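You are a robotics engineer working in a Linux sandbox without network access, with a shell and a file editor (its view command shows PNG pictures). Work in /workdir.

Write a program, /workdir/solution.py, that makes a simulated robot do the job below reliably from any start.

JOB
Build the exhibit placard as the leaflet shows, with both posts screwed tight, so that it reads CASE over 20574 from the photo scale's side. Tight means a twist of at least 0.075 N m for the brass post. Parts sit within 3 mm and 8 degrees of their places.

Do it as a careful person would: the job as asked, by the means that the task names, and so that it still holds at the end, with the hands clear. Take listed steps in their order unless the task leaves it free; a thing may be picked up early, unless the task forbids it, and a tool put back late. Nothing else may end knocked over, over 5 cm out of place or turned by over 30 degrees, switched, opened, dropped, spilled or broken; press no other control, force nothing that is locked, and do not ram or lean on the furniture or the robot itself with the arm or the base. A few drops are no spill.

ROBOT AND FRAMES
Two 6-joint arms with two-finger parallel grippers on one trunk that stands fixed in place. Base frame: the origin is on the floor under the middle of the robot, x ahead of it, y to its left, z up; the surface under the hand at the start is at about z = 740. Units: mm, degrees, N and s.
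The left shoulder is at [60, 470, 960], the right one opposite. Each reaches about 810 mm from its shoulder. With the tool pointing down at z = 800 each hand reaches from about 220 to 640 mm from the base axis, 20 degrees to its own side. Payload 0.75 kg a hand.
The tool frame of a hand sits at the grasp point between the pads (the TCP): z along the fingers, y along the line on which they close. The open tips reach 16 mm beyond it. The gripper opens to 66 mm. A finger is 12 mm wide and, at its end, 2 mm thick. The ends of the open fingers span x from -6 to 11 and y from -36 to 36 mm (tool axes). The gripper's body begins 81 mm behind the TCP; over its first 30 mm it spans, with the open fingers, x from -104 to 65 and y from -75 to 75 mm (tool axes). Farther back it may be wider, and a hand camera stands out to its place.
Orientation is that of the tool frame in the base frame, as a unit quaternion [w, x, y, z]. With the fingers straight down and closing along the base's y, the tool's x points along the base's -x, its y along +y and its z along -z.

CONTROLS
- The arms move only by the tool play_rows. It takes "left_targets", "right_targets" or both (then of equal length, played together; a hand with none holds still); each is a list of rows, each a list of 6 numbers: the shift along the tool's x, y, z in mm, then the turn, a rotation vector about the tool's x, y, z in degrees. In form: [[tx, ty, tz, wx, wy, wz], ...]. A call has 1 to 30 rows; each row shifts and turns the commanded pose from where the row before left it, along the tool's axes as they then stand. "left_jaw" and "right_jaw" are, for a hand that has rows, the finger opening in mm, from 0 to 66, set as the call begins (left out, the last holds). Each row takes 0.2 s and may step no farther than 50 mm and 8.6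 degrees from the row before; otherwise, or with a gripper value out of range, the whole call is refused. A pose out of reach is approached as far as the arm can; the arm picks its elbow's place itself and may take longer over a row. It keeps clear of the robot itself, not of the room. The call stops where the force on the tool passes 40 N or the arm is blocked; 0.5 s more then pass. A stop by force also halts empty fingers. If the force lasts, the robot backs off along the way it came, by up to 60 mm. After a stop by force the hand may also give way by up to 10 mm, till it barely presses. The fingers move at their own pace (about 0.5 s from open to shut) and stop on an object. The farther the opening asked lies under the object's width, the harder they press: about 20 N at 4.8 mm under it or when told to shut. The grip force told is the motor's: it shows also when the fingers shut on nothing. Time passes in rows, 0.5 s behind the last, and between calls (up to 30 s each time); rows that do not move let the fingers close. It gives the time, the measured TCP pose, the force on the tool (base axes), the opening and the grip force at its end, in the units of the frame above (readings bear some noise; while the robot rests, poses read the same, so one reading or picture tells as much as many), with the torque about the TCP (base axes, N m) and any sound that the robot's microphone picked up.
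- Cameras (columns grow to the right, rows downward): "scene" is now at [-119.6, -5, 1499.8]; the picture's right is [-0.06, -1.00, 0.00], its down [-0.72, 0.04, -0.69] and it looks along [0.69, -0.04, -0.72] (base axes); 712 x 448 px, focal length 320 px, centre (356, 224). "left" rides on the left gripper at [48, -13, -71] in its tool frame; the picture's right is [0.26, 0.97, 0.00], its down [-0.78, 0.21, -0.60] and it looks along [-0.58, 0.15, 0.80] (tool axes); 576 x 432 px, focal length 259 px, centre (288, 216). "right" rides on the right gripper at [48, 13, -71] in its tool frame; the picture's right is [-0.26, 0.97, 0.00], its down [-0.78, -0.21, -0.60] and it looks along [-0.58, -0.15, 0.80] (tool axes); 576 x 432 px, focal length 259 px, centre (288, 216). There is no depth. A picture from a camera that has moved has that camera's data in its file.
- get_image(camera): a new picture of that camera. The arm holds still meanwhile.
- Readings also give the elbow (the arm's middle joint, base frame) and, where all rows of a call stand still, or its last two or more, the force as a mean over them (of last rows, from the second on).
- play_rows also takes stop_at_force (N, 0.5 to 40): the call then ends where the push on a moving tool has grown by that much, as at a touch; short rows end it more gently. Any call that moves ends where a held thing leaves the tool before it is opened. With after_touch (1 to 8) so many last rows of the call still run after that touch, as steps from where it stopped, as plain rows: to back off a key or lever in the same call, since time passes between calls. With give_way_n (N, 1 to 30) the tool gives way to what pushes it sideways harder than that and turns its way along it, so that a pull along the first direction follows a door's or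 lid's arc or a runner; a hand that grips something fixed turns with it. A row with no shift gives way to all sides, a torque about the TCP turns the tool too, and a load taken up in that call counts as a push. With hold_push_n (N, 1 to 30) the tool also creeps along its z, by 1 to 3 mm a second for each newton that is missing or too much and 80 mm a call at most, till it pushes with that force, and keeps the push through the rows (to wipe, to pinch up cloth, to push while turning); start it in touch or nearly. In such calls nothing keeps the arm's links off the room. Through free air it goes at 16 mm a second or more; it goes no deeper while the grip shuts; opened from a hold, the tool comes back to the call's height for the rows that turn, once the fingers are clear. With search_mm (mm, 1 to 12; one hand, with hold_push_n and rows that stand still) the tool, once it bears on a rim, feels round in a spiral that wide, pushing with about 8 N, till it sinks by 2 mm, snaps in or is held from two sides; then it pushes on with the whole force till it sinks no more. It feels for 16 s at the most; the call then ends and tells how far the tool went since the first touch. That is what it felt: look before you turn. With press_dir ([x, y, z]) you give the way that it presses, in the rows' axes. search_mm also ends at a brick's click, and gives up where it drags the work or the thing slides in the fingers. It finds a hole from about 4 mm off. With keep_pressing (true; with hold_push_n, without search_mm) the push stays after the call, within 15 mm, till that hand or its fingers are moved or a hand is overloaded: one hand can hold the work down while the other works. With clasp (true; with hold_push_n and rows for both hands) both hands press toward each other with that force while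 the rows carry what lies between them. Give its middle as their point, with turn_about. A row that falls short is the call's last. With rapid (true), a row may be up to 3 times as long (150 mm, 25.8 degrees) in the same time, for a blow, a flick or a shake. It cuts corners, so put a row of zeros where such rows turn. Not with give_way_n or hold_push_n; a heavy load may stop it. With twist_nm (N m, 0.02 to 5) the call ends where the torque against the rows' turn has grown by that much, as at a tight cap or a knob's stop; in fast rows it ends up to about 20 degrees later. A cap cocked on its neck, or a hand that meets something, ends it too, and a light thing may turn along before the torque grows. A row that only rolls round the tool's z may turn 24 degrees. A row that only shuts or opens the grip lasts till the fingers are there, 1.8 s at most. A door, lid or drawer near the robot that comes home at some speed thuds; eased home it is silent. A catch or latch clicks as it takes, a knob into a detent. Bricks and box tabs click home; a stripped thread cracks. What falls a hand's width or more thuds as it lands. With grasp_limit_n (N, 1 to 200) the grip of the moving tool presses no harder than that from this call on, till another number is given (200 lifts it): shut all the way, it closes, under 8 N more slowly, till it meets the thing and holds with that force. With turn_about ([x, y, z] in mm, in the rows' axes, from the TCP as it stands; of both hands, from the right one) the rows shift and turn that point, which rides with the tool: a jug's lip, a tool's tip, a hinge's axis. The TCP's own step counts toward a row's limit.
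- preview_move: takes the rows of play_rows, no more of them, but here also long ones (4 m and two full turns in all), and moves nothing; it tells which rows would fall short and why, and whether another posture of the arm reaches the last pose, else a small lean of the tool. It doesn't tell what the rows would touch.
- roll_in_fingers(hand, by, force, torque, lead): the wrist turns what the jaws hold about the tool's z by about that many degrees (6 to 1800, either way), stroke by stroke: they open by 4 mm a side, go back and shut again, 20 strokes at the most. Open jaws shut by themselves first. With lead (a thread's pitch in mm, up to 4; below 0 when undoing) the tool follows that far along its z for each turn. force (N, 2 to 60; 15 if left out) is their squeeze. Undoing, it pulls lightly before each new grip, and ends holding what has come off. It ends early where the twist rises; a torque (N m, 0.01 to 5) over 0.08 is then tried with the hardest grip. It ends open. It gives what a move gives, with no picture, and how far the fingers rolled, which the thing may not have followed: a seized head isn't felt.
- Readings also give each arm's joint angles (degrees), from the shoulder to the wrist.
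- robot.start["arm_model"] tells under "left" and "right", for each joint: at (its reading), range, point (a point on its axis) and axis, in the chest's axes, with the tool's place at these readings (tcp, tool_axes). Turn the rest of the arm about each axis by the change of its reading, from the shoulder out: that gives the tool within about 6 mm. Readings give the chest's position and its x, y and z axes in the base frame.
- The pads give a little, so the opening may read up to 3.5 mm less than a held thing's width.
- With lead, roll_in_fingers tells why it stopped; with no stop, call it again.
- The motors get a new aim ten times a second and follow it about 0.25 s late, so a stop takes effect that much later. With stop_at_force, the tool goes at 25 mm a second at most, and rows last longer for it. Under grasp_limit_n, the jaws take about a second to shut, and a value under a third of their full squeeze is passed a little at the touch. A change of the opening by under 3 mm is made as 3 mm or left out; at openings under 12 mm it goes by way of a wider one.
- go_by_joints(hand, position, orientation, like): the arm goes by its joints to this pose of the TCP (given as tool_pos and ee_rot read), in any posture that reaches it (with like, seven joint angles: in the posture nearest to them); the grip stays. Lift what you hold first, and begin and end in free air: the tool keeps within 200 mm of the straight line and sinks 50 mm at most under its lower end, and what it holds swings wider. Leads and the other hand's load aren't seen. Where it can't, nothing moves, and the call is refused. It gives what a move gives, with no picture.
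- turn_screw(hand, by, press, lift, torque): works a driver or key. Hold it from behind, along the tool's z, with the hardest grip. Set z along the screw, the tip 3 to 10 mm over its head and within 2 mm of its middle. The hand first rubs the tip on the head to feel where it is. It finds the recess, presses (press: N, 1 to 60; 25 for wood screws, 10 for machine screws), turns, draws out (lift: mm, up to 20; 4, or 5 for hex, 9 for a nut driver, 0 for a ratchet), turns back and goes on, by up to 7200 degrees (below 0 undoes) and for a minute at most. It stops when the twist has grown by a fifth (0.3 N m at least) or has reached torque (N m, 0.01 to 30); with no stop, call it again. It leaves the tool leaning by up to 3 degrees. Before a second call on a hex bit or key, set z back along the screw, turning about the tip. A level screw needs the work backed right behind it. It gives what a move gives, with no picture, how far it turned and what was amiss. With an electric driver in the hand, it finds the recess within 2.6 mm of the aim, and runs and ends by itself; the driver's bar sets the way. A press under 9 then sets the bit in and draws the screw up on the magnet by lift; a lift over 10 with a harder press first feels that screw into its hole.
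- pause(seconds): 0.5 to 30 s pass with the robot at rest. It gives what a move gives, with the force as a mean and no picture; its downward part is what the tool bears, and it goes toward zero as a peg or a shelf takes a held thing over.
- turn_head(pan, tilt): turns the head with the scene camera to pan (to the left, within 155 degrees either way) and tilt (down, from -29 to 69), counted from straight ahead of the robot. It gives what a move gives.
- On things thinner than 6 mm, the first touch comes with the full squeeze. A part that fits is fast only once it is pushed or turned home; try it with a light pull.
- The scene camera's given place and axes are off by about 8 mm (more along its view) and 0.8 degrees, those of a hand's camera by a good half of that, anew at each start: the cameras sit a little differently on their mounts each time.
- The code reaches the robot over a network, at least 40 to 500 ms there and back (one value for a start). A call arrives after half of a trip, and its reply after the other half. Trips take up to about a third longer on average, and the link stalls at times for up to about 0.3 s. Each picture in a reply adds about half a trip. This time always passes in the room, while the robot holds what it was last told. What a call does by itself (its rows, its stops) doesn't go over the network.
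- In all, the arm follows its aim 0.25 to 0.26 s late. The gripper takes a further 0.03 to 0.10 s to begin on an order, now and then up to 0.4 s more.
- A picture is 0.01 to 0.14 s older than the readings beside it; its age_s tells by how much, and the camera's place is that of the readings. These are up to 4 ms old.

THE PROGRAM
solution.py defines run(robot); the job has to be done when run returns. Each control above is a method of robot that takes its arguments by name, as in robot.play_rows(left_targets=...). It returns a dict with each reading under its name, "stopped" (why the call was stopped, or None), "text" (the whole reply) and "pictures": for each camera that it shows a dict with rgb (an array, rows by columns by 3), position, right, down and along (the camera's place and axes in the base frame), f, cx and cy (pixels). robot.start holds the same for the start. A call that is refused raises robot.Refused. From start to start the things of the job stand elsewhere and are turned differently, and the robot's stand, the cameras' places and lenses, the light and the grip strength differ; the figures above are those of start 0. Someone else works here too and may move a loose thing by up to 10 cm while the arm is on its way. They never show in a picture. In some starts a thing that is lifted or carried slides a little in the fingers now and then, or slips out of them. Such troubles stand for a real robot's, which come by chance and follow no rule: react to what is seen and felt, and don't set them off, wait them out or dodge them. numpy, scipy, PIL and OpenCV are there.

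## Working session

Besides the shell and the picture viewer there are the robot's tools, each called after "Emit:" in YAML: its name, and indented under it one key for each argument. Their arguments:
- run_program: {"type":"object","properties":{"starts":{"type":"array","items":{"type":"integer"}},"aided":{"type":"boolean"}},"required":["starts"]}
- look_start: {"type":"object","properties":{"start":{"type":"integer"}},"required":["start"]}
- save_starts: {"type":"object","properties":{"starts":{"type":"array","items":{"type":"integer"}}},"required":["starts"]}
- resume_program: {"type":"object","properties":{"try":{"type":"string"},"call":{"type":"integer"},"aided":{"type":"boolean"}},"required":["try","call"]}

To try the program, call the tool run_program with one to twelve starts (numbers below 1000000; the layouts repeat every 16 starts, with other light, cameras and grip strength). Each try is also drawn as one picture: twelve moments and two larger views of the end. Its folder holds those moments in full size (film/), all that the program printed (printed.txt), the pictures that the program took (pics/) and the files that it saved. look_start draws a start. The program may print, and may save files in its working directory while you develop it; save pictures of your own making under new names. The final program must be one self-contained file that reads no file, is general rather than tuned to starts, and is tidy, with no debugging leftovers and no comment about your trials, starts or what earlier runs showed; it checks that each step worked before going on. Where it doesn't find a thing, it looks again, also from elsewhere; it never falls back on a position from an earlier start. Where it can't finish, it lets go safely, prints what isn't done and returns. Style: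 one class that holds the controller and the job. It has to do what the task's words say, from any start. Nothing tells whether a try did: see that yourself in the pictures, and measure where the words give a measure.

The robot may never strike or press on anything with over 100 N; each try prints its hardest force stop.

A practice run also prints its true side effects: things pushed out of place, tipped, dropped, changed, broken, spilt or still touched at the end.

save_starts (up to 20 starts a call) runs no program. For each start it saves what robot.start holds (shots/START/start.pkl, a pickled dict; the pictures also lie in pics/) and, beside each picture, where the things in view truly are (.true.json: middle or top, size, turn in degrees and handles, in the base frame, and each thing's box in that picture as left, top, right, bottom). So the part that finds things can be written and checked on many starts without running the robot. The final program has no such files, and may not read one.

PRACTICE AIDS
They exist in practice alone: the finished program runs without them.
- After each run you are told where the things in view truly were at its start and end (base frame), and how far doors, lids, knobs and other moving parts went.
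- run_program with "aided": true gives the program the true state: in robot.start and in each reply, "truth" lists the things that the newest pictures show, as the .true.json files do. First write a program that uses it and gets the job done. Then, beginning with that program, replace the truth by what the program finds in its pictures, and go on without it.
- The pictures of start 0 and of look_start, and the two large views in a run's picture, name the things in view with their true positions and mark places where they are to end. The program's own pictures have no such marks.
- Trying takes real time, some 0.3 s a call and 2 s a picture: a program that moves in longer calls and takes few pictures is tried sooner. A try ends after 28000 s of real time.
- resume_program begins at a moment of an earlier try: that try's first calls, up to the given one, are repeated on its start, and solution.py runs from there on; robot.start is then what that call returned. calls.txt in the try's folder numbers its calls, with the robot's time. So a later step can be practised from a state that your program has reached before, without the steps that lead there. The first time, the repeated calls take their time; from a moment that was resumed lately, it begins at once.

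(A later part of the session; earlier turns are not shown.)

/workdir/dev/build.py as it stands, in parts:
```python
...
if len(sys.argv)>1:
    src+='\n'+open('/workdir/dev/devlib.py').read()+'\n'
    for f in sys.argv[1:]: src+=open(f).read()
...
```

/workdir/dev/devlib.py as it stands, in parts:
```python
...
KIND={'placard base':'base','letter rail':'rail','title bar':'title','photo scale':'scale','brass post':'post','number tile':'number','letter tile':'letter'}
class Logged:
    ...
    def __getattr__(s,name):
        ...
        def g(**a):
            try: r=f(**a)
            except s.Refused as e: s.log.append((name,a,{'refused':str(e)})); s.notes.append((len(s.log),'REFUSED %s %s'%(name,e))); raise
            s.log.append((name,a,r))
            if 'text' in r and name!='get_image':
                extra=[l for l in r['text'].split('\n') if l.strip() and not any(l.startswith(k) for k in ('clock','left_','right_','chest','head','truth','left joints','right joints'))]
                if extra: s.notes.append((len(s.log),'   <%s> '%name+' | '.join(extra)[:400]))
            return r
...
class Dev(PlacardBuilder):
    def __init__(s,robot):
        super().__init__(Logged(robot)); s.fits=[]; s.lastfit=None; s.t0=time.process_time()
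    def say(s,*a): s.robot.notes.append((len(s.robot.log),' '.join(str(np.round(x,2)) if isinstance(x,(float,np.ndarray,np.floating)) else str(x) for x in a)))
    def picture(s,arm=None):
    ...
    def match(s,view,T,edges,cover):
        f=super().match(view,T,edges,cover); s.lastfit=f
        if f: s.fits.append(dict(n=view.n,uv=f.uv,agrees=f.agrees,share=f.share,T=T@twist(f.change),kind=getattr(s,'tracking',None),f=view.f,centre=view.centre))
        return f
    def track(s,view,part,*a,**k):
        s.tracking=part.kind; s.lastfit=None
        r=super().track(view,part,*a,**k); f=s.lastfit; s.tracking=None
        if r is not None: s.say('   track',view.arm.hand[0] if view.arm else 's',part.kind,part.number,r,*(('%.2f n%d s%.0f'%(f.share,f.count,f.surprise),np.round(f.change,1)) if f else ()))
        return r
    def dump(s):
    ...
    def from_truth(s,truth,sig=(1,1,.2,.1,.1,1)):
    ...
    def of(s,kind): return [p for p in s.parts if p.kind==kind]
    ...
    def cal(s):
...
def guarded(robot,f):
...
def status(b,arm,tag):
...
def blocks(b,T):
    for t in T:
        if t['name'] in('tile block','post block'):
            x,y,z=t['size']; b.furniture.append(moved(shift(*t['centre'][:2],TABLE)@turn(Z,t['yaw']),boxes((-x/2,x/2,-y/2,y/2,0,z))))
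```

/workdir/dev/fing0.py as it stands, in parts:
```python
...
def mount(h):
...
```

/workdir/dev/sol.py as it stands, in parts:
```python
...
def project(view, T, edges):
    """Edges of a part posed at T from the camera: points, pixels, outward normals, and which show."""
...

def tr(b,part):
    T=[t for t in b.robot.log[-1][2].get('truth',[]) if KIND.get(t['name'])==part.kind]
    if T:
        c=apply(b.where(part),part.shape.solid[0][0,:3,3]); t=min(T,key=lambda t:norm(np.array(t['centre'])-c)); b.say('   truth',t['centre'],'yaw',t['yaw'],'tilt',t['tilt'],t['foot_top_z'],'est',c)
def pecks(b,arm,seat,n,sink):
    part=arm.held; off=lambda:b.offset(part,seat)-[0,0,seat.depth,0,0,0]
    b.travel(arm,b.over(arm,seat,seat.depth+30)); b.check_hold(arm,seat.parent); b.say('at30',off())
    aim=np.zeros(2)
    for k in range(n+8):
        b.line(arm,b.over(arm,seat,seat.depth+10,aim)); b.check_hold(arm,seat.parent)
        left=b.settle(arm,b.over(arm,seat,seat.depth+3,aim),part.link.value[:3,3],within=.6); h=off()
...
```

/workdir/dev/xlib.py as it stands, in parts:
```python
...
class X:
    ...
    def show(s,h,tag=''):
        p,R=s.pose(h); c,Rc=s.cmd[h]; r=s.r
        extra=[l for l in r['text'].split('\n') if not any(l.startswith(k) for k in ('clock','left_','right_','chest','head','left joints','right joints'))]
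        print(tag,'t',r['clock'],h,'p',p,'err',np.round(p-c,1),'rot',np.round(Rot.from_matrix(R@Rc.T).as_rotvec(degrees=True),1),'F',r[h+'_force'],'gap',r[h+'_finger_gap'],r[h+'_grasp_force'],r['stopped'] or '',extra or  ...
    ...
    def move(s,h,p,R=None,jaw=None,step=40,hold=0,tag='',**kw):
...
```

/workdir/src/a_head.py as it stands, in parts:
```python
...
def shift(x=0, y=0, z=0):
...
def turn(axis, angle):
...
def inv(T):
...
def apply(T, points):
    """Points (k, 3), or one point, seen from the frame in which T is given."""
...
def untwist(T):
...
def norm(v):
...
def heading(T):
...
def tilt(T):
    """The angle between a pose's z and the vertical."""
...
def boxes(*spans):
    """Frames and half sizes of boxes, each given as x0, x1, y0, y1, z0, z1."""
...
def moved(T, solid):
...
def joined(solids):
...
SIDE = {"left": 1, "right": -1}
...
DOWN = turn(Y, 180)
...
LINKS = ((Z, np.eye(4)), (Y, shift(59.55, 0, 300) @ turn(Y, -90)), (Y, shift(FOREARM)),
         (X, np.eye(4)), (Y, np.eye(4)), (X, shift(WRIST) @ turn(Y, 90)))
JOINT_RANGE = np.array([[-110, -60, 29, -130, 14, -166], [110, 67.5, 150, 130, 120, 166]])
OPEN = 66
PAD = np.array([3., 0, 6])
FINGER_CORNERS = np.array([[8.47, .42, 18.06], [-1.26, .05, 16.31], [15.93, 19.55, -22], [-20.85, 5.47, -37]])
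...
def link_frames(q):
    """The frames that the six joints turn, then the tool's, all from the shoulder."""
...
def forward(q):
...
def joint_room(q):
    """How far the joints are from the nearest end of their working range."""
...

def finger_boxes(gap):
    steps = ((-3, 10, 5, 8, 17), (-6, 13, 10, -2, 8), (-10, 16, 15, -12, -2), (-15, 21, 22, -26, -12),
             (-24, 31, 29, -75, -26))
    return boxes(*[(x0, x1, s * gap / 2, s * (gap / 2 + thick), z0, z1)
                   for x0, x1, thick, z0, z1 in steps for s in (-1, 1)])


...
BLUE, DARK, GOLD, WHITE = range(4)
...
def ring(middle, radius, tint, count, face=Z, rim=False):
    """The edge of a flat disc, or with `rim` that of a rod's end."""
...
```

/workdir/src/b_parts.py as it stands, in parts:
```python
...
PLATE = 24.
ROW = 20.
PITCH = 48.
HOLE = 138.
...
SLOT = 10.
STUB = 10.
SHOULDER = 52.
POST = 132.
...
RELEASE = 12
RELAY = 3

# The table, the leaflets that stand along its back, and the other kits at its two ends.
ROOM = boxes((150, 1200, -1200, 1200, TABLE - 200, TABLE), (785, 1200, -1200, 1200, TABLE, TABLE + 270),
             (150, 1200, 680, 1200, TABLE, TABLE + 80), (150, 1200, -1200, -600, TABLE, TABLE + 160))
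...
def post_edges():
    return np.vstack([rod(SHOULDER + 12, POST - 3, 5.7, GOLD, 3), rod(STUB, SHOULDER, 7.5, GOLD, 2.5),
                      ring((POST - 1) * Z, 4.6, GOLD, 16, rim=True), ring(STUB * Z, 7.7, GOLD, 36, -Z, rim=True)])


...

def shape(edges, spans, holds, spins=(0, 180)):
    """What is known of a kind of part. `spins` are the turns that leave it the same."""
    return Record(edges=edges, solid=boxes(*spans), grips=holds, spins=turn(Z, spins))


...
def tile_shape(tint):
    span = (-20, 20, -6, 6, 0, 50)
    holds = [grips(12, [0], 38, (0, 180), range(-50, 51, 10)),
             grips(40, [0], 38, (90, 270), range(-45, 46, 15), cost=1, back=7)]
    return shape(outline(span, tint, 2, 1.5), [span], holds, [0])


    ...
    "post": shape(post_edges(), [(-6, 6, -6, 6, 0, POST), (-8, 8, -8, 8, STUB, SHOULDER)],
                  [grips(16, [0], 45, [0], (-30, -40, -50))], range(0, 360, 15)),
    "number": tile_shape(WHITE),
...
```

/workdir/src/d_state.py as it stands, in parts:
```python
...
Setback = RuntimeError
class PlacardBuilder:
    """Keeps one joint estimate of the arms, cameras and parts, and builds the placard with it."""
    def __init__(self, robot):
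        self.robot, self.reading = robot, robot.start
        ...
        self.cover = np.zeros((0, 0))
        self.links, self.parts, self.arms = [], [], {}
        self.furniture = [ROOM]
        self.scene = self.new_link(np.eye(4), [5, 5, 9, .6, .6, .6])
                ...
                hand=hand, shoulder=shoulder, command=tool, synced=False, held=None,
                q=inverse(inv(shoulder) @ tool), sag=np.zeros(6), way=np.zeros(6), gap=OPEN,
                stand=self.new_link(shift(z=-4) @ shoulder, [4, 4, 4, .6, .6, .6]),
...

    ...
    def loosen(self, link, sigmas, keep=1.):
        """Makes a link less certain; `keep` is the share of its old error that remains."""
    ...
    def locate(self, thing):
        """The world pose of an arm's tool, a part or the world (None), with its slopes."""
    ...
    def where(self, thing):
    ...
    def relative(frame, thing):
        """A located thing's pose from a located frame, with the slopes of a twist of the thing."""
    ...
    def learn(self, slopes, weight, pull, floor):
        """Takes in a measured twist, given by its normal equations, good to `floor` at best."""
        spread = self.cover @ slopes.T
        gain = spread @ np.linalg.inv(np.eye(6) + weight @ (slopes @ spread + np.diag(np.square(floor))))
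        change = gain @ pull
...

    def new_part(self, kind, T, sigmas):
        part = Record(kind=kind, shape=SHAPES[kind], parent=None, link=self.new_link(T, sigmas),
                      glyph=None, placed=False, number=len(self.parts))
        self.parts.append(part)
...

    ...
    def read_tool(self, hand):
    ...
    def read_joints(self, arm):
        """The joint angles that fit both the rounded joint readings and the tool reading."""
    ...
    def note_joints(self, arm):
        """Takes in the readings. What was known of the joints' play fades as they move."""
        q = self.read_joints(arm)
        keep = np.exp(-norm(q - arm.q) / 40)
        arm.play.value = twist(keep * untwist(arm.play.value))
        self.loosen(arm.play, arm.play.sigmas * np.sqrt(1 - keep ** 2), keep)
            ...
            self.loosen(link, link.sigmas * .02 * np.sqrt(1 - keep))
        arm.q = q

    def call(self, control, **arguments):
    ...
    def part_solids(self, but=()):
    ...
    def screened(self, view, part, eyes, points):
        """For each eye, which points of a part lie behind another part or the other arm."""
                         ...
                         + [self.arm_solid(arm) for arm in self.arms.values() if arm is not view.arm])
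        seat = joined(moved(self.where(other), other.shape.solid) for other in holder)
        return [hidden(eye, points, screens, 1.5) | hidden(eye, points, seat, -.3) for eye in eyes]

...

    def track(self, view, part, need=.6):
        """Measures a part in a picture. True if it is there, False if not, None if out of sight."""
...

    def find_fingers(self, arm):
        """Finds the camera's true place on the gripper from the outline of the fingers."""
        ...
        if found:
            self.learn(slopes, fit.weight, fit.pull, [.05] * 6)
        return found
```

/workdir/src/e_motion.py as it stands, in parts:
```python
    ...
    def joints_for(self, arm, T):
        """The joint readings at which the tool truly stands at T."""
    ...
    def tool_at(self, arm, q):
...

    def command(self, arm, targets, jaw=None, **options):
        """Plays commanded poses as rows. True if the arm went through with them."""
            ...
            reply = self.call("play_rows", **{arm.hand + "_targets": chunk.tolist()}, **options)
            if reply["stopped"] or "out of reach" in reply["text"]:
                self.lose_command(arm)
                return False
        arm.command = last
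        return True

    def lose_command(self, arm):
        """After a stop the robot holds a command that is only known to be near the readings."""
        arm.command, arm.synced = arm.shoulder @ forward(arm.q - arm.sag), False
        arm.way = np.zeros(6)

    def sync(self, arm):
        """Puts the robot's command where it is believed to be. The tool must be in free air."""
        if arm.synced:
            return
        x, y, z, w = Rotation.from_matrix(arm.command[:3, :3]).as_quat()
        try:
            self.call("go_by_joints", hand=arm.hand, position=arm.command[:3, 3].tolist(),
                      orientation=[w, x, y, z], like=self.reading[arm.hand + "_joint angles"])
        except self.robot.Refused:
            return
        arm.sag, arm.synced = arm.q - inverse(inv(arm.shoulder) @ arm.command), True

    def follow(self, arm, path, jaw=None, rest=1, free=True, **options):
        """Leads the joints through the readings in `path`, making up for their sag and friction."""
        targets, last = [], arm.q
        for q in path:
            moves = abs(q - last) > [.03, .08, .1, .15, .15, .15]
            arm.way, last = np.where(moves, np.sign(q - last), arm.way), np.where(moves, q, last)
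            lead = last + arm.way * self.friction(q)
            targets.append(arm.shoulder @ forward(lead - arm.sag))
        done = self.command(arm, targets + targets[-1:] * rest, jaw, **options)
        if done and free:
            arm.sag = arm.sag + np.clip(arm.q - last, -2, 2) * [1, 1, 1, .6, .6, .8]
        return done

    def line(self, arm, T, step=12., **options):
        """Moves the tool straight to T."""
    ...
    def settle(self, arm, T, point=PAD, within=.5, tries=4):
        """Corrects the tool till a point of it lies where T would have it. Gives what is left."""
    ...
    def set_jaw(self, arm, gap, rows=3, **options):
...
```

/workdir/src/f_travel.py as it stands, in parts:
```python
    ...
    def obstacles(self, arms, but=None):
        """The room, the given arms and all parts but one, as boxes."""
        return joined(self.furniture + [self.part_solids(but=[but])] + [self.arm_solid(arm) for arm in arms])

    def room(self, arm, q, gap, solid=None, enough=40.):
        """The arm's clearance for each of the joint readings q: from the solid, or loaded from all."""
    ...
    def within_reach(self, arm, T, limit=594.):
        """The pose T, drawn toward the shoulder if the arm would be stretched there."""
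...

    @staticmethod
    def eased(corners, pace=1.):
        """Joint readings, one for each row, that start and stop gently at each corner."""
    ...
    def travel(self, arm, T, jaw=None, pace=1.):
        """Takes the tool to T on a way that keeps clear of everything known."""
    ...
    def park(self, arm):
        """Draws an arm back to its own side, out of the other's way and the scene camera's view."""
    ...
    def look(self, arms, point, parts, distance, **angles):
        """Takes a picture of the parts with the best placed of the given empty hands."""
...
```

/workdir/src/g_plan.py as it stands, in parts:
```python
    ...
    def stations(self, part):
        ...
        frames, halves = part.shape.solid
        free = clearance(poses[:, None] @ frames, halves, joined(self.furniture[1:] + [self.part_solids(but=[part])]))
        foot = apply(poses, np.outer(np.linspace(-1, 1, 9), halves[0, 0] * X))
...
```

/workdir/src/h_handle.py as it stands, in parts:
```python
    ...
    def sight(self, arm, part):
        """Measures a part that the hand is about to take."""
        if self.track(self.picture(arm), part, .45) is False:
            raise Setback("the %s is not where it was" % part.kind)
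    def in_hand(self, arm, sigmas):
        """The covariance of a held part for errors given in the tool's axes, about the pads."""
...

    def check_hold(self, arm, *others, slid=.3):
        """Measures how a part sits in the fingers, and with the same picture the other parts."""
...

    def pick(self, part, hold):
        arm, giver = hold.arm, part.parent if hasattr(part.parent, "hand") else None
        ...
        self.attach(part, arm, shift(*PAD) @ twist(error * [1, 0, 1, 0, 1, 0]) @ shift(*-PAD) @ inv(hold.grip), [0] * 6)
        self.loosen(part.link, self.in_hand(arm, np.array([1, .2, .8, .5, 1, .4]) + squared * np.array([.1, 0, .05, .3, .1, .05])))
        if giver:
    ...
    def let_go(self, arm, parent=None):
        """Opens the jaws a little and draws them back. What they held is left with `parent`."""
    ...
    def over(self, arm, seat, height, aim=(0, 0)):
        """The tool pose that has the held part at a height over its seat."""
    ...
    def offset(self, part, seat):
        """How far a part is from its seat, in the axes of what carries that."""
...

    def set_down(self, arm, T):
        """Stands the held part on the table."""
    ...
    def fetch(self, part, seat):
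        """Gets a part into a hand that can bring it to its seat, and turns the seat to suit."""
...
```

```bash
cd /workdir && python3 - <<'E'
s=open('src/e_motion.py').read()
a=s.index('    @staticmethod\n    def friction'); b=s.index('    def command(')
s=s[:a]+s[b:]
a=s.index('            if reply["stopped"] or'); b=s.index('    def line(')
s=s[:a]+'''            if reply["stopped"] or "out of reach" in reply["text"]:
                arm.command, arm.way = self.read_tool(arm.hand), np.zeros(6)
                arm.synced = "now the measured one" in reply["text"]
                return False
        arm.command = last
        return True

    def sync(self, arm):
        """Makes the robot's command known, by a short move up. The tool must be in free air."""
        if arm.synced:
            return
        T = self.within_reach(arm, shift(z=10) @ self.read_tool(arm.hand))
        x, y, z, w = Rotation.from_matrix(T[:3, :3]).as_quat()
        try:
            self.call("go_by_joints", hand=arm.hand, position=T[:3, 3].tolist(), orientation=[w, x, y, z],
                      like=self.reading[arm.hand + "_joint angles"])
        except self.robot.Refused:
            return
        arm.synced = not self.reading["stopped"]
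        arm.command = T if arm.synced else self.read_tool(arm.hand)

    def follow(self, arm, path, jaw=None, rest=1, free=True, **options):
        """Leads the joints through the readings in `path`, making up for their sag and friction."""
        targets, last = [], arm.q
        for q in path:
            moves = abs(q - last) > [.03, .08, .1, .15, .15, .15]
            arm.way, last = np.where(moves, np.sign(q - last), arm.way), np.where(moves, q, last)
            sag, friction = joint_give(q)
            targets.append(arm.shoulder @ forward(last + arm.way * friction - sag - arm.trim))
        done = self.command(arm, targets + targets[-1:] * rest, jaw, **options)
        if done and free:
            arm.trim = np.clip(arm.trim + (arm.q - last) * [.9, .9, .9, .6, .6, .8], -TRIM_LIMIT, TRIM_LIMIT)
        return done

'''+s[b:]
open('src/e_motion.py','w').write(s)

s=open('src/a_head.py').read()
s=s.replace('''def finger_boxes(gap):''','''def joint_give(q):
    """How far each joint sags under the arm's weight, and how far a command must lead it before it moves."""
    frames = link_frames(q)
    weights = apply(frames[6], -120 * Z), frames[4][:3, 3], frames[2][:3, 3]
    levers = np.array([np.cross(weights - frame[:3, 3], -Z) @ frame[:3, :3] @ axis / 100
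                       for frame, (axis, _) in zip(frames, LINKS)])
    load = (levers * [[0, 0, 0], [.5, .25, .4], [.6, .4, 0], [1, 0, 0], [1, 0, 0], [0, 0, 0]]).sum(1)
    return ([0, .1, 0, 0, .1, 0] + load * [0, .25, .17, .65, .3, 0],
            [.22, .12, .34, .1, .1, .22] + abs(load) * [0, .14, .02, 0, 0, 0])


def finger_boxes(gap):''')
s=s.replace('OPEN = 66\n','TRIM_LIMIT = np.array([.5, .9, .8, 1, 1, 1])\nOPEN = 66\n')
open('src/a_head.py','w').write(s)

s=open('src/d_state.py').read()
s=s.replace("sag=np.zeros(6), way=np.zeros(6), gap=OPEN,","trim=np.zeros(6), way=np.zeros(6), gap=OPEN, force=np.zeros(3),")
s=s.replace('''given by its normal equations, good to `floor` at best."""''','''given by its normal equations, with `floor` as its least covariance."""''')
s=s.replace("(slopes @ spread + np.diag(np.square(floor)))","(slopes @ spread + floor)")
s=s.replace('''        q = self.read_joints(arm)
        keep = np.exp(-norm(q - arm.q) / 40)
''','''        q, force = self.read_joints(arm), np.array(self.reading[arm.hand + "_force"])
        keep = np.exp(-norm(q - arm.q) / 40 - max(norm(force - arm.force) - 3, 0) / 80)
''').replace("        arm.q = q\n","        arm.q, arm.force = q, force\n").replace("fades as they move.","fades as they move or take load.")
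s=s.replace('''        seat = joined(moved(self.where(other), other.shape.solid) for other in holder)''','''        seat = joined([moved(self.where(other), other.shape.solid) for other in holder] + self.blocks)''')
s=s.replace("self.furniture = [ROOM]","self.furniture, self.blocks = [ROOM], []")
a=s.index('    def track(self'); b=s.index('    def find_fingers')
s=s[:a]+'''    def track(self, view, part, need=.55, stray=None):
        """Measures a part in a picture. True if it is there, False if not, None if out of sight.

        `stray` is the covariance of a sudden shift that the part may have had since it was last seen.
        """
        camera, located = self.camera(view), self.locate(part)
        T, slopes = self.relative(camera, located)
        edges = part.shape.edges
        edges = edges[~self.screened(view, part, [camera[0][:3, 3]], apply(located[0], edges[:, :3]))[0]]
        if project(view, T, edges)[3].sum() < 20:
            return None
        sight = np.r_[inv(T)[:3, 3], 0, 0, 0] * part.shape.depth_doubt
        floor = np.diag([.15, .15, .15, .1, .1, .1]) ** 2 * max(1, norm(T[:3, 3]) / 200) ** 2 + np.outer(sight, sight)
        cover = slopes @ self.cover @ slopes.T + floor
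        fit = self.match(view, T, edges, cover)
        if fit and (fit.share < need or fit.surprise > 45):
            fit = None
        if stray is not None and (not fit or fit.share < .93):
            wide = self.match(view, T, edges, cover + stray)
            if wide and wide.share >= need + .05 and (not fit or wide.share > fit.share + .07):
                self.loosen(part.link, stray)
                fit, part.strayed = wide, True
        if fit:
            self.learn(slopes, fit.weight, fit.pull, floor)
        return bool(fit)

'''+s[b:]
s=s.replace("self.learn(slopes, fit.weight, fit.pull, [.05] * 6)","self.learn(slopes, fit.weight, fit.pull, .05 ** 2 * np.eye(6))")
s=s.replace("glyph=None, placed=False,","glyph=None, placed=False, strayed=False,")
open('src/d_state.py','w').write(s)

s=open('src/f_travel.py').read()
s=s.replace("return joined(self.furniture + [self.part_solids(but=[but])]","return joined(self.furniture + self.blocks + [self.part_solids(but=[but])]")
open('src/f_travel.py','w').write(s)
s=open('src/g_plan.py').read()
s=s.replace("joined(self.furniture[1:] + [self.part_solids","joined(self.blocks + [self.part_solids")
open('src/g_plan.py','w').write(s)

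s=open('src/b_parts.py').read()
s=s.replace('''def shape(edges, spans, holds, spins=(0, 180)):
    """What is known of a kind of part. `spins` are the turns that leave it the same."""
    return Record(edges=edges, solid=boxes(*spans), grips=holds, spins=turn(Z, spins))''','''def shape(edges, spans, holds, spins=(0, 180), depth_doubt=.002):
    """What is known of a kind of part: also the turns that leave it the same, and how well one picture ranges it."""
    return Record(edges=edges, solid=boxes(*spans), grips=holds, spins=turn(Z, spins), depth_doubt=depth_doubt)''')
s=s.replace("[span], holds, [0])","[span], holds, [0], .008)").replace("range(0, 360, 15)),","range(0, 360, 15), .025),")
s=s.replace("STUB = 10.","STUB = 8.").replace("SHOULDER = 52.","SHOULDER = 50.")
s=s.replace("ring(STUB * Z, 7.7, GOLD, 36, -Z, rim=True)","ring(STUB * Z, 7.7, GOLD, 48, -Z, rim=True)")
open('src/b_parts.py','w').write(s)

s=open('src/h_handle.py').read()
a=s.index('    def check_hold('); b=s.index('    def pick(')
s=s[:a]+'''    def check_hold(self, arm, *others):
        """Measures how a part sits in the fingers, and with the same picture the other parts."""
        part = arm.held
        if arm.gap < 6:
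            raise Setback("the %s has slipped out" % part.kind)
        view = self.picture(arm)
        for other in others:
            if self.track(view, other, stray=NUDGED) is False:
                raise Setback("the %s is not where it was" % other.kind)
        self.loosen(part.link, self.in_hand(arm, [.25, .05, .25, .05, .3, .05]))
        self.track(view, part, .5, self.in_hand(arm, [6, .3, 7, .4, 8, .4]))

'''+s[b:]
s=s.replace("self.track(self.picture(arm), part, .45) is False","self.track(self.picture(arm), part, .5, NUDGED) is False")
s=s.replace("np.array([1, .2, .8, .5, 1, .4])","np.array([1, .4, .8, .6, 1, .4])")
a=s.index('    def set_down(')
s=s[:a]+'''    def lower(self, arm, seat, aim=(0, 0), step=4.):
        """Lowers the held part step by step till it is borne. Gives its height over the seat."""
        wanted = height = self.offset(arm.held, seat)[2]
        while height - wanted < 4 and height > -8:
            wanted -= step
            if not self.line(arm, self.over(arm, seat, wanted, aim), step=3, free=False):
                break
            height = self.offset(arm.held, seat)[2]
        return self.offset(arm.held, seat)[2]

    def rests_at(self, part, seat, height):
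        """Takes in that a part rests at that height over its seat."""
        _, slopes = self.relative(self.locate(seat.parent), self.locate(part))
        weight = np.diag([0, 0, 1 / .2 ** 2, 0, 0, 0])
        self.learn(slopes, weight, weight[2] * (height - self.offset(part, seat)[2]), np.zeros((6, 6)))

    def peck(self, arm, seat, aim):
        """Brings the held part down on its seat from just above. Gives the height at which it is borne."""
        self.line(arm, self.over(arm, seat, seat.depth + 10, aim))
        self.check_hold(arm, seat.parent)
        self.settle(arm, self.over(arm, seat, seat.depth + 3.5, aim), arm.held.link.value[:3, 3], within=.6)
        self.lower(arm, seat, aim)
        self.check_hold(arm, seat.parent)
        return self.offset(arm.held, seat)[2]

'''+s[a:]
open('src/h_handle.py','w').write(s)
s=open('src/b_parts.py').read()
s=s.replace("RELAY = 3\n","RELAY = 3\nNUDGED = np.diag([7, 7, .1, .1, .1, 4]) ** 2\n")
open('src/b_parts.py','w').write(s)
s=open('dev/devlib.py').read()
s=s.replace("b.furniture.append(","b.blocks.append(")
s=s.replace("if not any(l.startswith","if not any(l.startswith").replace("if l.strip() and not any(l.startswith(k) for k in ('clock',","if l.strip() and not any(l.startswith(k) for k in ('stops so far','clock',")
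s=s.replace('''        s.tracking=part.kind; s.lastfit=None
        r=super().track(view,part,*a,**k); f=s.lastfit; s.tracking=None
        if r is not None: s.say('   track',view.arm.hand[0] if view.arm else 's',part.kind,part.number,r,*(('%.2f n%d s%.0f'%(f.share,f.count,f.surprise),np.round(f.change,1)) if f else ()))
''','''        s.tracking=part.kind; s.these=[]; was=part.strayed; part.strayed=False
        r=super().track(view,part,*a,**k); s.tracking=None
        if r is not None: s.say('   track',view.arm.hand[0] if view.arm else 's',part.kind,part.number,r,'STRAYED' if part.strayed else '',*[('%.2f n%d s%.0f %s'%(f.share,f.count,f.surprise,np.round(f.change,1)) if f else '-') for f in s.these])
        if len(s.these)>1 and s.these[1] and not part.strayed and r: s.fits.pop()
        elif len(s.these)>1 and s.these[0] and s.these[1]: s.fits.pop(-2)
        part.strayed|=was
''').replace("f=super().match(view,T,edges,cover); s.lastfit=f","f=super().match(view,T,edges,cover); s.lastfit=f; s.these.append(f)").replace("s.fits=[]; s.lastfit=None;","s.fits=[]; s.these=[]; s.lastfit=None;")
s+='''def tr(b,part):
    T=[t for t in b.robot.log[-1][2].get('truth',[]) if KIND.get(t['name'])==part.kind]
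    if T:
        W=b.where(part); c=apply(W,part.shape.solid[0][0,:3,3]); t=min(T,key=lambda t:norm(np.array(t['centre'])-c)); b.say('   truth',t['centre'],'yaw',t['yaw'],'tilt',t['tilt'],t['foot_top_z'],'est',c,'%.0f %.0f'%(heading(W),tilt(W)))
def _peck(s,arm,seat,aim):
    h=PlacardBuilder.peck(s,arm,seat,aim); tr(s,arm.held); s.say('PECK',arm.held.kind,'aim',np.array(aim,float),'hover',s.hov[:3],'felt',s.felt[:3],'seen',s.offset(arm.held,seat),'F',arm.force); return h
def _lower(s,arm,seat,*a,**k):
    s.hov=s.offset(arm.held,seat); h=PlacardBuilder.lower(s,arm,seat,*a,**k); s.felt=s.offset(arm.held,seat); return h
Dev.peck=_peck; Dev.lower=_lower
'''
open('dev/devlib.py','w').write(s)
E
cat > dev/e9.py <<'E'
def start(b):
    b.from_truth(b.robot.start['truth']); blocks(b,b.robot.start['truth']); b.cal()
    base=b.of('base')[0]
    for arm in b.arms.values():
        b.park(b.other(arm))
        for k,(d,x) in enumerate((((260,320),0),((180,240),-90*SIDE[arm.hand]))):
            b.track(b.look([arm],apply(b.where(base),[x,0,20]),[base],d),base)
    return base,b.arms['left'],b.arms['right']
def posts(b):
    base,L,R=start(b)
    post=min(b.of('post'),key=lambda p:norm(b.where(p)[:2,3]-[60,-470]))
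    for k in range(2):
        v=b.look([R],apply(b.where(post),[0,0,70]),b.of('post'),(150,200),elevation=(30,55))
        for p in b.of('post'): b.track(v,p,.5)
    seat=Record(parent=base,T=shift(HOLE,ROW,PLATE-4),depth=4)
    arm=b.fetch(post,seat)
    b.travel(R,shift(330,0,900)@turn(Z,70)@inv(post.link.value))
    for k,(z,d,e) in enumerate(((20,(95,110),(-8,8)),(100,(110,130),(-5,25)),(20,(95,110),(10,25)))):
        P=apply(b.where(post),[0,0,z]); cam=shift(*P)@turn(Z,(130,110,150)[k])@turn(Y,90-np.mean(e))@shift(z=np.mean(d))@DOWN
        T=[cam@turn(Z,a)@turn(X,-22)@inv(L.mount.value) for a in range(0,360,15)]; q=b.joints_for(L,np.array(T)); c=np.minimum(joint_room(q),8)+np.minimum(b.room(L,q,OPEN),25)-tilt(np.array(T)@DOWN)/10
        b.say('view',joint_room(q)[c.argmax()],b.room(L,q,OPEN)[c.argmax()])
        if joint_room(q)[c.argmax()]>0 and b.room(L,q,OPEN)[c.argmax()]>10:
            b.travel(L,T[c.argmax()],OPEN); v=b.picture(L); b.say('cam',list(np.round(untwist(inv(b.camera(v)[0])@b.where(post)),3)))
    b.park(L)
    b.travel(arm,b.over(arm,seat,34)); b.check_hold(arm,base)
    b.peck(arm,seat,(0,-8)); b.rests_at(post,seat,4); b.say('after',b.offset(post,seat))
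    for k in range(12):
        h=b.peck(arm,seat,(0,0))
        if h>2: b.rests_at(post,seat,4)
        elif k>=4: break
    else: return
    b.let_go(arm,base); b.track(b.picture(arm),post,.5); tr(b,post); b.say('released',b.offset(post,seat))
    axis=lambda:shift(*apply(b.where(base),[HOLE,ROW,PLATE]))
    G=lambda j7,up=0:b.tool_at(arm,np.r_[b.joints_for(arm,axis()@shift(z=76+up)@DOWN)[:5],j7])
    b.travel(arm,G(-160,70),50); v=b.picture(arm); b.track(v,base); b.track(v,post,.5); tr(b,post); b.say('above',b.offset(post,seat))
    def stroke(j7,by,nm):
        b.follow(arm,b.eased([arm.q,b.joints_for(arm,G(j7,max(5,b.where(arm)[2,3]-G(0)[2,3])))],1.5),jaw=28)
        b.line(arm,G(j7,5)); b.say('settle',b.settle(arm,G(j7),np.zeros(3),within=.8))
        b.set_jaw(arm,0,4); status(b,arm,'grip'); j0=arm.q[5]
        ok=b.command(arm,[arm.command@turn(Z,by)@shift(z=by/300)],twist_nm=nm); status(b,arm,'turned %s %.0f nm %.2f'%(ok,arm.q[5]-j0,nm))
        b.set_jaw(arm,28,3); v=b.picture(arm); tr(b,post); b.loosen(base.link,[1,1,0,0,0,.3]); b.loosen(post.link,[.1,.1,.8,.3,.3,0]); b.track(v,base,.5,NUDGED); b.track(v,post,.5); b.say('stroke',b.offset(post,seat)); tr(b,base)
        return ok
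    for k in range(8):
        if not stroke(-160,235,.05) and k>3: break
    for nm in (.05,.07,.09,.11,.13,.16): stroke(-20,32,nm)
    b.line(arm,b.where(arm)@shift(z=-70))
def tiles(b):
    base,L,R=start(b)
    for i,tile in enumerate(sorted(b.of('number'),key=lambda p:b.where(p)[0,3])):
        try:
            b.track(b.look([L],apply(b.where(tile),[0,0,25]),[tile],(160,220),elevation=(35,65)),tile,.5,NUDGED)
            seat=Record(parent=base,T=shift(PITCH*(i-2),ROW,PLATE-SLOT),depth=SLOT)
            arm=b.fetch(tile,seat); tr(b,tile)
            b.travel(arm,b.over(arm,seat,40)); b.check_hold(arm,base)
            for k in range(8):
                h=b.peck(arm,seat,(0,0))
                if h>6: b.rests_at(tile,seat,SLOT)
                elif k>=2: break
            else: return
            b.let_go(arm,base); b.track(b.picture(arm),tile,.5); tr(b,tile); b.say('released',b.offset(tile,seat))
        except Setback as e:
            b.say('SETBACK',e)
            if L.held or R.held: return
def exp(b):
    x=[t for t in b.robot.start['truth'] if t['name']=='placard base'][0]['centre'][0]
    (posts if x in(445,448,443) else tiles)(b)
def run(robot): guarded(robot,exp)
E
python3 dev/build.py dev/e9.py && python3 dev/offplan.py 0 | cut -c1-200
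```

```text
0 p:R16/-40/0(0.8,1.9) p:R16/-30/0(0.4,0.4) n:L12/-30/13(1.5,0.6) n:L12/-0/0(0.0)>261,51>R12/-0/0(0.0,0.0) n:L12/-40/0(0.8,2.1) n:L12/-0/0(0.0,0.0) n:L12/-10/0(0.1,1.4) r:R24/-14/0(1.2,0.1) l:L12/-10/
```

Emit:
run_program:
  starts: [0,7,3,8]
  aided: true

```text
start 0: the program ran to its end; ended at 112 s after 48 calls; force stops 0; side effects: ep post1 is still touched; picture: runs/015_start0/film.png
truly, at the start (base frame, mm): placard base middle [445.0, -22.0, 754.0], turned -96.0 degrees; number tile middle [310.0, 300.0, 765.0], turned 176.0 degrees; number tile middle [594.0, 287.0, 765.0], turned -42.0 degrees; number tile middle [314.0, 466.0, 765.0], turned 105.0 degrees; number tile middle [318.0, 374.0, 765.0], turned -73.0 degrees; number tile middle [330.0, 169.0, 765.0], turned -6.0 degrees; letter tile middle [443.0, 495.0, 765.0], turned 0.0 degrees; letter tile middle [634.0, 401.0, 765.0], turned 60.0 degrees; letter tile middle [659.0, 241.0, 765.0], turned 106.0 degrees; letter tile middle [632.0, 195.0, 765.0], turned -178.0 degrees; letter rail middle [303.0, -11.0, 749.0], turned -103.0 degrees; title bar middle [580.0, -52.0, 758.0], turned -94.0 degrees; photo scale middle [366.0, -392.0, 748.0], turned 109.0 degrees; brass post middle [495.0, -272.0, 812.0], turned -105.0 degrees; brass post middle [479.0, -330.0, 812.0], turned -105.0 degrees; tile block middle [450.0, 315.0, 748.0], turned -90.0 degrees
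truly, at the end (base frame, mm): placard base middle [445.0, -22.0, 754.0], turned -96.0 degrees; number tile middle [310.0, 300.0, 765.0], turned 176.0 degrees; number tile middle [594.0, 287.0, 765.0], turned -42.0 degrees; number tile middle [318.0, 374.0, 765.0], turned -73.0 degrees; number tile middle [330.0, 169.0, 765.0], turned -6.0 degrees; letter tile middle [443.0, 495.0, 765.0], turned 0.0 degrees; letter tile middle [634.0, 401.0, 765.0], turned 60.0 degrees; letter tile middle [659.0, 241.0, 765.0], turned 106.0 degrees; letter tile middle [632.0, 195.0, 765.0], turned -178.0 degrees; letter rail middle [303.0, -11.0, 749.0], turned -103.0 degrees; title bar middle [580.0, -52.0, 758.0], turned -94.0 degrees; photo scale middle [366.0, -392.0, 748.0], turned 109.0 degrees; brass post middle [496.0, -273.0, 812.0], turned -105.0 degrees; brass post middle [334.0, 4.0, 961.0], turned -20.0 degrees; tile block middle [450.0, 315.0, 748.0], turned -90.0 degrees; post block middle [489.0, -302.0, 758.0], turned -105.0 degrees
aceback (most recent call last):
  File "solution.py", line 1188, in guarded
    try: f(b)
         ~^^^
  File "solution.py", line 1276, in exp
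    (posts if x in(445,448,443) else tiles)(b)
    ~~~~~~~~~~~~~~~~~~~~~~~~~~~~~~~~~~~~~~~^^^
  File "solution.py", line 1233, in posts
    b.travel(L,T[c.argmax()],OPEN); v=b.picture(L); b.say('cam',list(np.round(untwist(inv(b.camera(v)[0])@b.where(post)),3)))
    ~~~~~~~~^^^^^^^^^^^^^^^^^^^^^^
  File "solution.py", line 878, in travel
    raise Setback("the %s arm was stopped on its way" % arm.hand)
RuntimeError: the left arm was stopped on its way

start 7: the program ran to its end; ended at 78 s after 36 calls; force stops 0; side effects: none; picture: runs/015_start7/film.png
truly, at the start (base frame, mm): placard base middle [448.0, -9.0, 754.0], turned -94.0 degrees; number tile middle [298.0, 254.0, 765.0], turned -172.0 degrees; number tile middle [596.0, 232.0, 765.0], turned 149.0 degrees; number tile middle [629.0, 370.0, 765.0], turned -73.0 degrees; number tile middle [300.0, 351.0, 765.0], turned -132.0 degrees; number tile middle [618.0, 148.0, 765.0], turned 159.0 degrees; letter tile middle [499.0, 416.0, 765.0], turned 36.0 degrees; letter tile middle [572.0, 293.0, 765.0], turned -49.0 degrees; letter tile middle [297.0, 192.0, 765.0], turned 167.0 degrees; letter tile middle [628.0, 65.0, 765.0], turned 83.0 degrees; letter rail middle [292.0, -18.0, 749.0], turned -99.0 degrees; title bar middle [559.0, -10.0, 758.0], turned -91.0 degrees; photo scale middle [323.0, -325.0, 748.0], turned 120.0 degrees; brass post middle [445.0, -335.0, 812.0], turned -57.0 degrees; brass post middle [478.0, -385.0, 812.0], turned -57.0 degrees; tile block middle [450.0, 265.0, 748.0], turned -90.0 degrees
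truly, at the end (base frame, mm): placard base middle [448.0, -9.0, 754.0], turned -94.0 degrees; number tile middle [298.0, 254.0, 765.0], turned -172.0 degrees; number tile middle [596.0, 232.0, 765.0], turned 149.0 degrees; number tile middle [629.0, 370.0, 765.0], turned -73.0 degrees; number tile middle [300.0, 351.0, 765.0], turned -132.0 degrees; number tile middle [618.0, 148.0, 765.0], turned 159.0 degrees; letter tile middle [499.0, 416.0, 765.0], turned 36.0 degrees; letter tile middle [572.0, 293.0, 765.0], turned -49.0 degrees; letter tile middle [297.0, 192.0, 765.0], turned 167.0 degrees; letter tile middle [628.0, 65.0, 765.0], turned 83.0 degrees; letter rail middle [292.0, -18.0, 749.0], turned -99.0 degrees; title bar middle [559.0, -10.0, 758.0], turned -91.0 degrees; photo scale middle [323.0, -325.0, 748.0], turned 120.0 degrees; brass post middle [445.0, -335.0, 812.0], turned -57.0 degrees; brass post middle [478.0, -385.0, 812.0], turned -57.0 degrees; post block middle [463.0, -360.0, 758.0], turned -57.0 degrees
"solution.py", line 1188, in guarded
    try: f(b)
         ~^^^
  File "solution.py", line 1276, in exp
    (posts if x in(445,448,443) else tiles)(b)
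    ~~~~~~~~~~~~~~~~~~~~~~~~~~~~~~~~~~~~~~~^^^
  File "solution.py", line 1226, in posts
    arm=b.fetch(post,seat)
  File "solution.py", line 1116, in fetch
    self.pick(part, hold)
    ~~~~~~~~~^^^^^^^^^^^^
  File "solution.py", line 1035, in pick
    self.sight(arm, part)
    ~~~~~~~~~~^^^^^^^^^^^
  File "solution.py", line 1011, in sight
    raise Setback("the %s is not where it was" % part.kind)
RuntimeError: the post is not where it was

start 3: the program ran to its end; ended at 370 s after 218 calls; force stops 0; side effects: none; picture: runs/015_start3/film.png
truly, at the start (base frame, mm): placard base middle [439.0, -28.0, 754.0], turned -89.0 degrees; number tile middle [305.0, 178.0, 765.0], turned -119.0 degrees; number tile middle [397.0, 407.0, 765.0], turned -119.0 degrees; number tile middle [636.0, -131.0, 765.0], turned -71.0 degrees; number tile middle [671.0, 202.0, 765.0], turned 141.0 degrees; number tile middle [633.0, 85.0, 765.0], turned 160.0 degrees; letter tile middle [534.0, -103.0, 765.0], turned 107.0 degrees; letter tile middle [318.0, 333.0, 765.0], turned -24.0 degrees; letter tile middle [589.0, 288.0, 765.0], turned 141.0 degrees; letter tile middle [579.0, 211.0, 765.0], turned 158.0 degrees; letter rail middle [310.0, -50.0, 749.0], turned -104.0 degrees; title bar middle [581.0, -40.0, 758.0], turned 89.0 degrees; photo scale middle [462.0, -386.0, 748.0], turned 109.0 degrees; brass post middle [602.0, -285.0, 812.0], turned -64.0 degrees; brass post middle [628.0, -339.0, 812.0], turned -64.0 degrees; tile block middle [450.0, 265.0, 748.0], turned -90.0 degrees
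truly, at the end (base frame, mm): placard base middle [439.0, -28.0, 754.0], turned -89.0 degrees; number tile middle [458.0, 68.0, 777.0], turned -90.0 degrees; number tile middle [459.0, 20.0, 777.0], turned -89.0 degrees; number tile middle [636.0, -131.0, 765.0], turned -71.0 degrees; number tile middle [671.0, 202.0, 765.0], turned 141.0 degrees; number tile middle [459.0, -27.0, 777.0], turned -90.0 degrees; letter tile middle [534.0, -103.0, 765.0], turned 107.0 degrees; letter tile middle [318.0, 333.0, 765.0], turned -24.0 degrees; letter tile middle [589.0, 288.0, 765.0], turned 141.0 degrees; letter tile middle [579.0, 211.0, 765.0], turned 158.0 degrees; letter rail middle [310.0, -50.0, 749.0], turned -104.0 degrees; title bar middle [581.0, -40.0, 758.0], turned 89.0 degrees; photo scale middle [462.0, -386.0, 748.0], turned 109.0 degrees; brass post middle [628.0, -339.0, 812.0], turned -64.0 degrees; tile block middle [450.0, 265.0, 748.0], turned -90.0 degrees; swab carton middle [395.0, 640.0, 750.0], turned -6.0 degrees
 line 1261, in tiles
    b.track(b.look([L],apply(b.where(tile),[0,0,25]),[tile],(160,220),elevation=(35,65)),tile,.5,NUDGED)
    ~~~~~~~^^^^^^^^^^^^^^^^^^^^^^^^^^^^^^^^^^^^^^^^^^^^^^^^^^^^^^^^^^^^^^^^^^^^^^^^^^^^^^^^^^^^^^^^^^^^^
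  File "solution.py", line 1160, in track
    r=super().track(view,part,*a,**k); s.tracking=None
  File "solution.py", line 701, in track
    camera, located = self.camera(view), self.locate(part)
                      ~~~~~~~~~~~^^^^^^
  File "solution.py", line 581, in camera
    if view.arm:
       ^^^^^^^^
AttributeError: 'NoneType' object has no attribute 'arm'

start 8: the program ran to its end; ended at 424 s after 304 calls; force stops 0; side effects: none; picture: runs/015_start8/film.png
truly, at the start (base frame, mm): placard base middle [418.0, 63.0, 754.0], turned -81.0 degrees; number tile middle [318.0, 456.0, 765.0], turned 128.0 degrees; number tile middle [563.0, 141.0, 765.0], turned -23.0 degrees; number tile middle [591.0, 332.0, 765.0], turned -155.0 degrees; number tile middle [291.0, 268.0, 765.0], turned -101.0 degrees; number tile middle [320.0, 330.0, 765.0], turned -92.0 degrees; letter tile middle [671.0, 406.0, 765.0], turned 177.0 degrees; letter tile middle [580.0, 387.0, 765.0], turned -139.0 degrees; letter tile middle [497.0, 501.0, 765.0], turned 24.0 degrees; letter tile middle [613.0, 216.0, 765.0], turned -177.0 degrees; letter rail middle [290.0, -44.0, 749.0], turned -92.0 degrees; title bar middle [613.0, -69.0, 758.0], turned -88.0 degrees; photo scale middle [401.0, -314.0, 748.0], turned -84.0 degrees; brass post middle [502.0, -220.0, 812.0], turned -100.0 degrees; brass post middle [492.0, -280.0, 812.0], turned -100.0 degrees; tile block middle [450.0, 365.0, 748.0], turned -90.0 degrees
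truly, at the end (base frame, mm): placard base middle [418.0, 63.0, 754.0], turned -81.0 degrees; number tile middle [431.0, 113.0, 777.0], turned -81.0 degrees; number tile middle [445.0, 18.0, 777.0], turned -81.0 degrees; number tile middle [452.0, -29.0, 777.0], turned -81.0 degrees; number tile middle [424.0, 160.0, 777.0], turned -81.0 degrees; number tile middle [437.0, 66.0, 777.0], turned -81.0 degrees; letter tile middle [671.0, 406.0, 765.0], turned 177.0 degrees; letter tile middle [497.0, 501.0, 765.0], turned 24.0 degrees; letter tile middle [613.0, 216.0, 765.0], turned -177.0 degrees; letter rail middle [290.0, -44.0, 749.0], turned -92.0 degrees; title bar middle [613.0, -69.0, 758.0], turned -88.0 degrees; photo scale middle [401.0, -314.0, 748.0], turned -84.0 degrees; brass post middle [502.0, -220.0, 812.0], turned -100.0 degrees; brass post middle [492.0, -280.0, 812.0], turned -100.0 degrees; post block middle [499.0, -252.0, 758.0], turned -100.0 degrees; powder jar middle [365.0, -505.0, 763.0], turned -90.0 degrees
```

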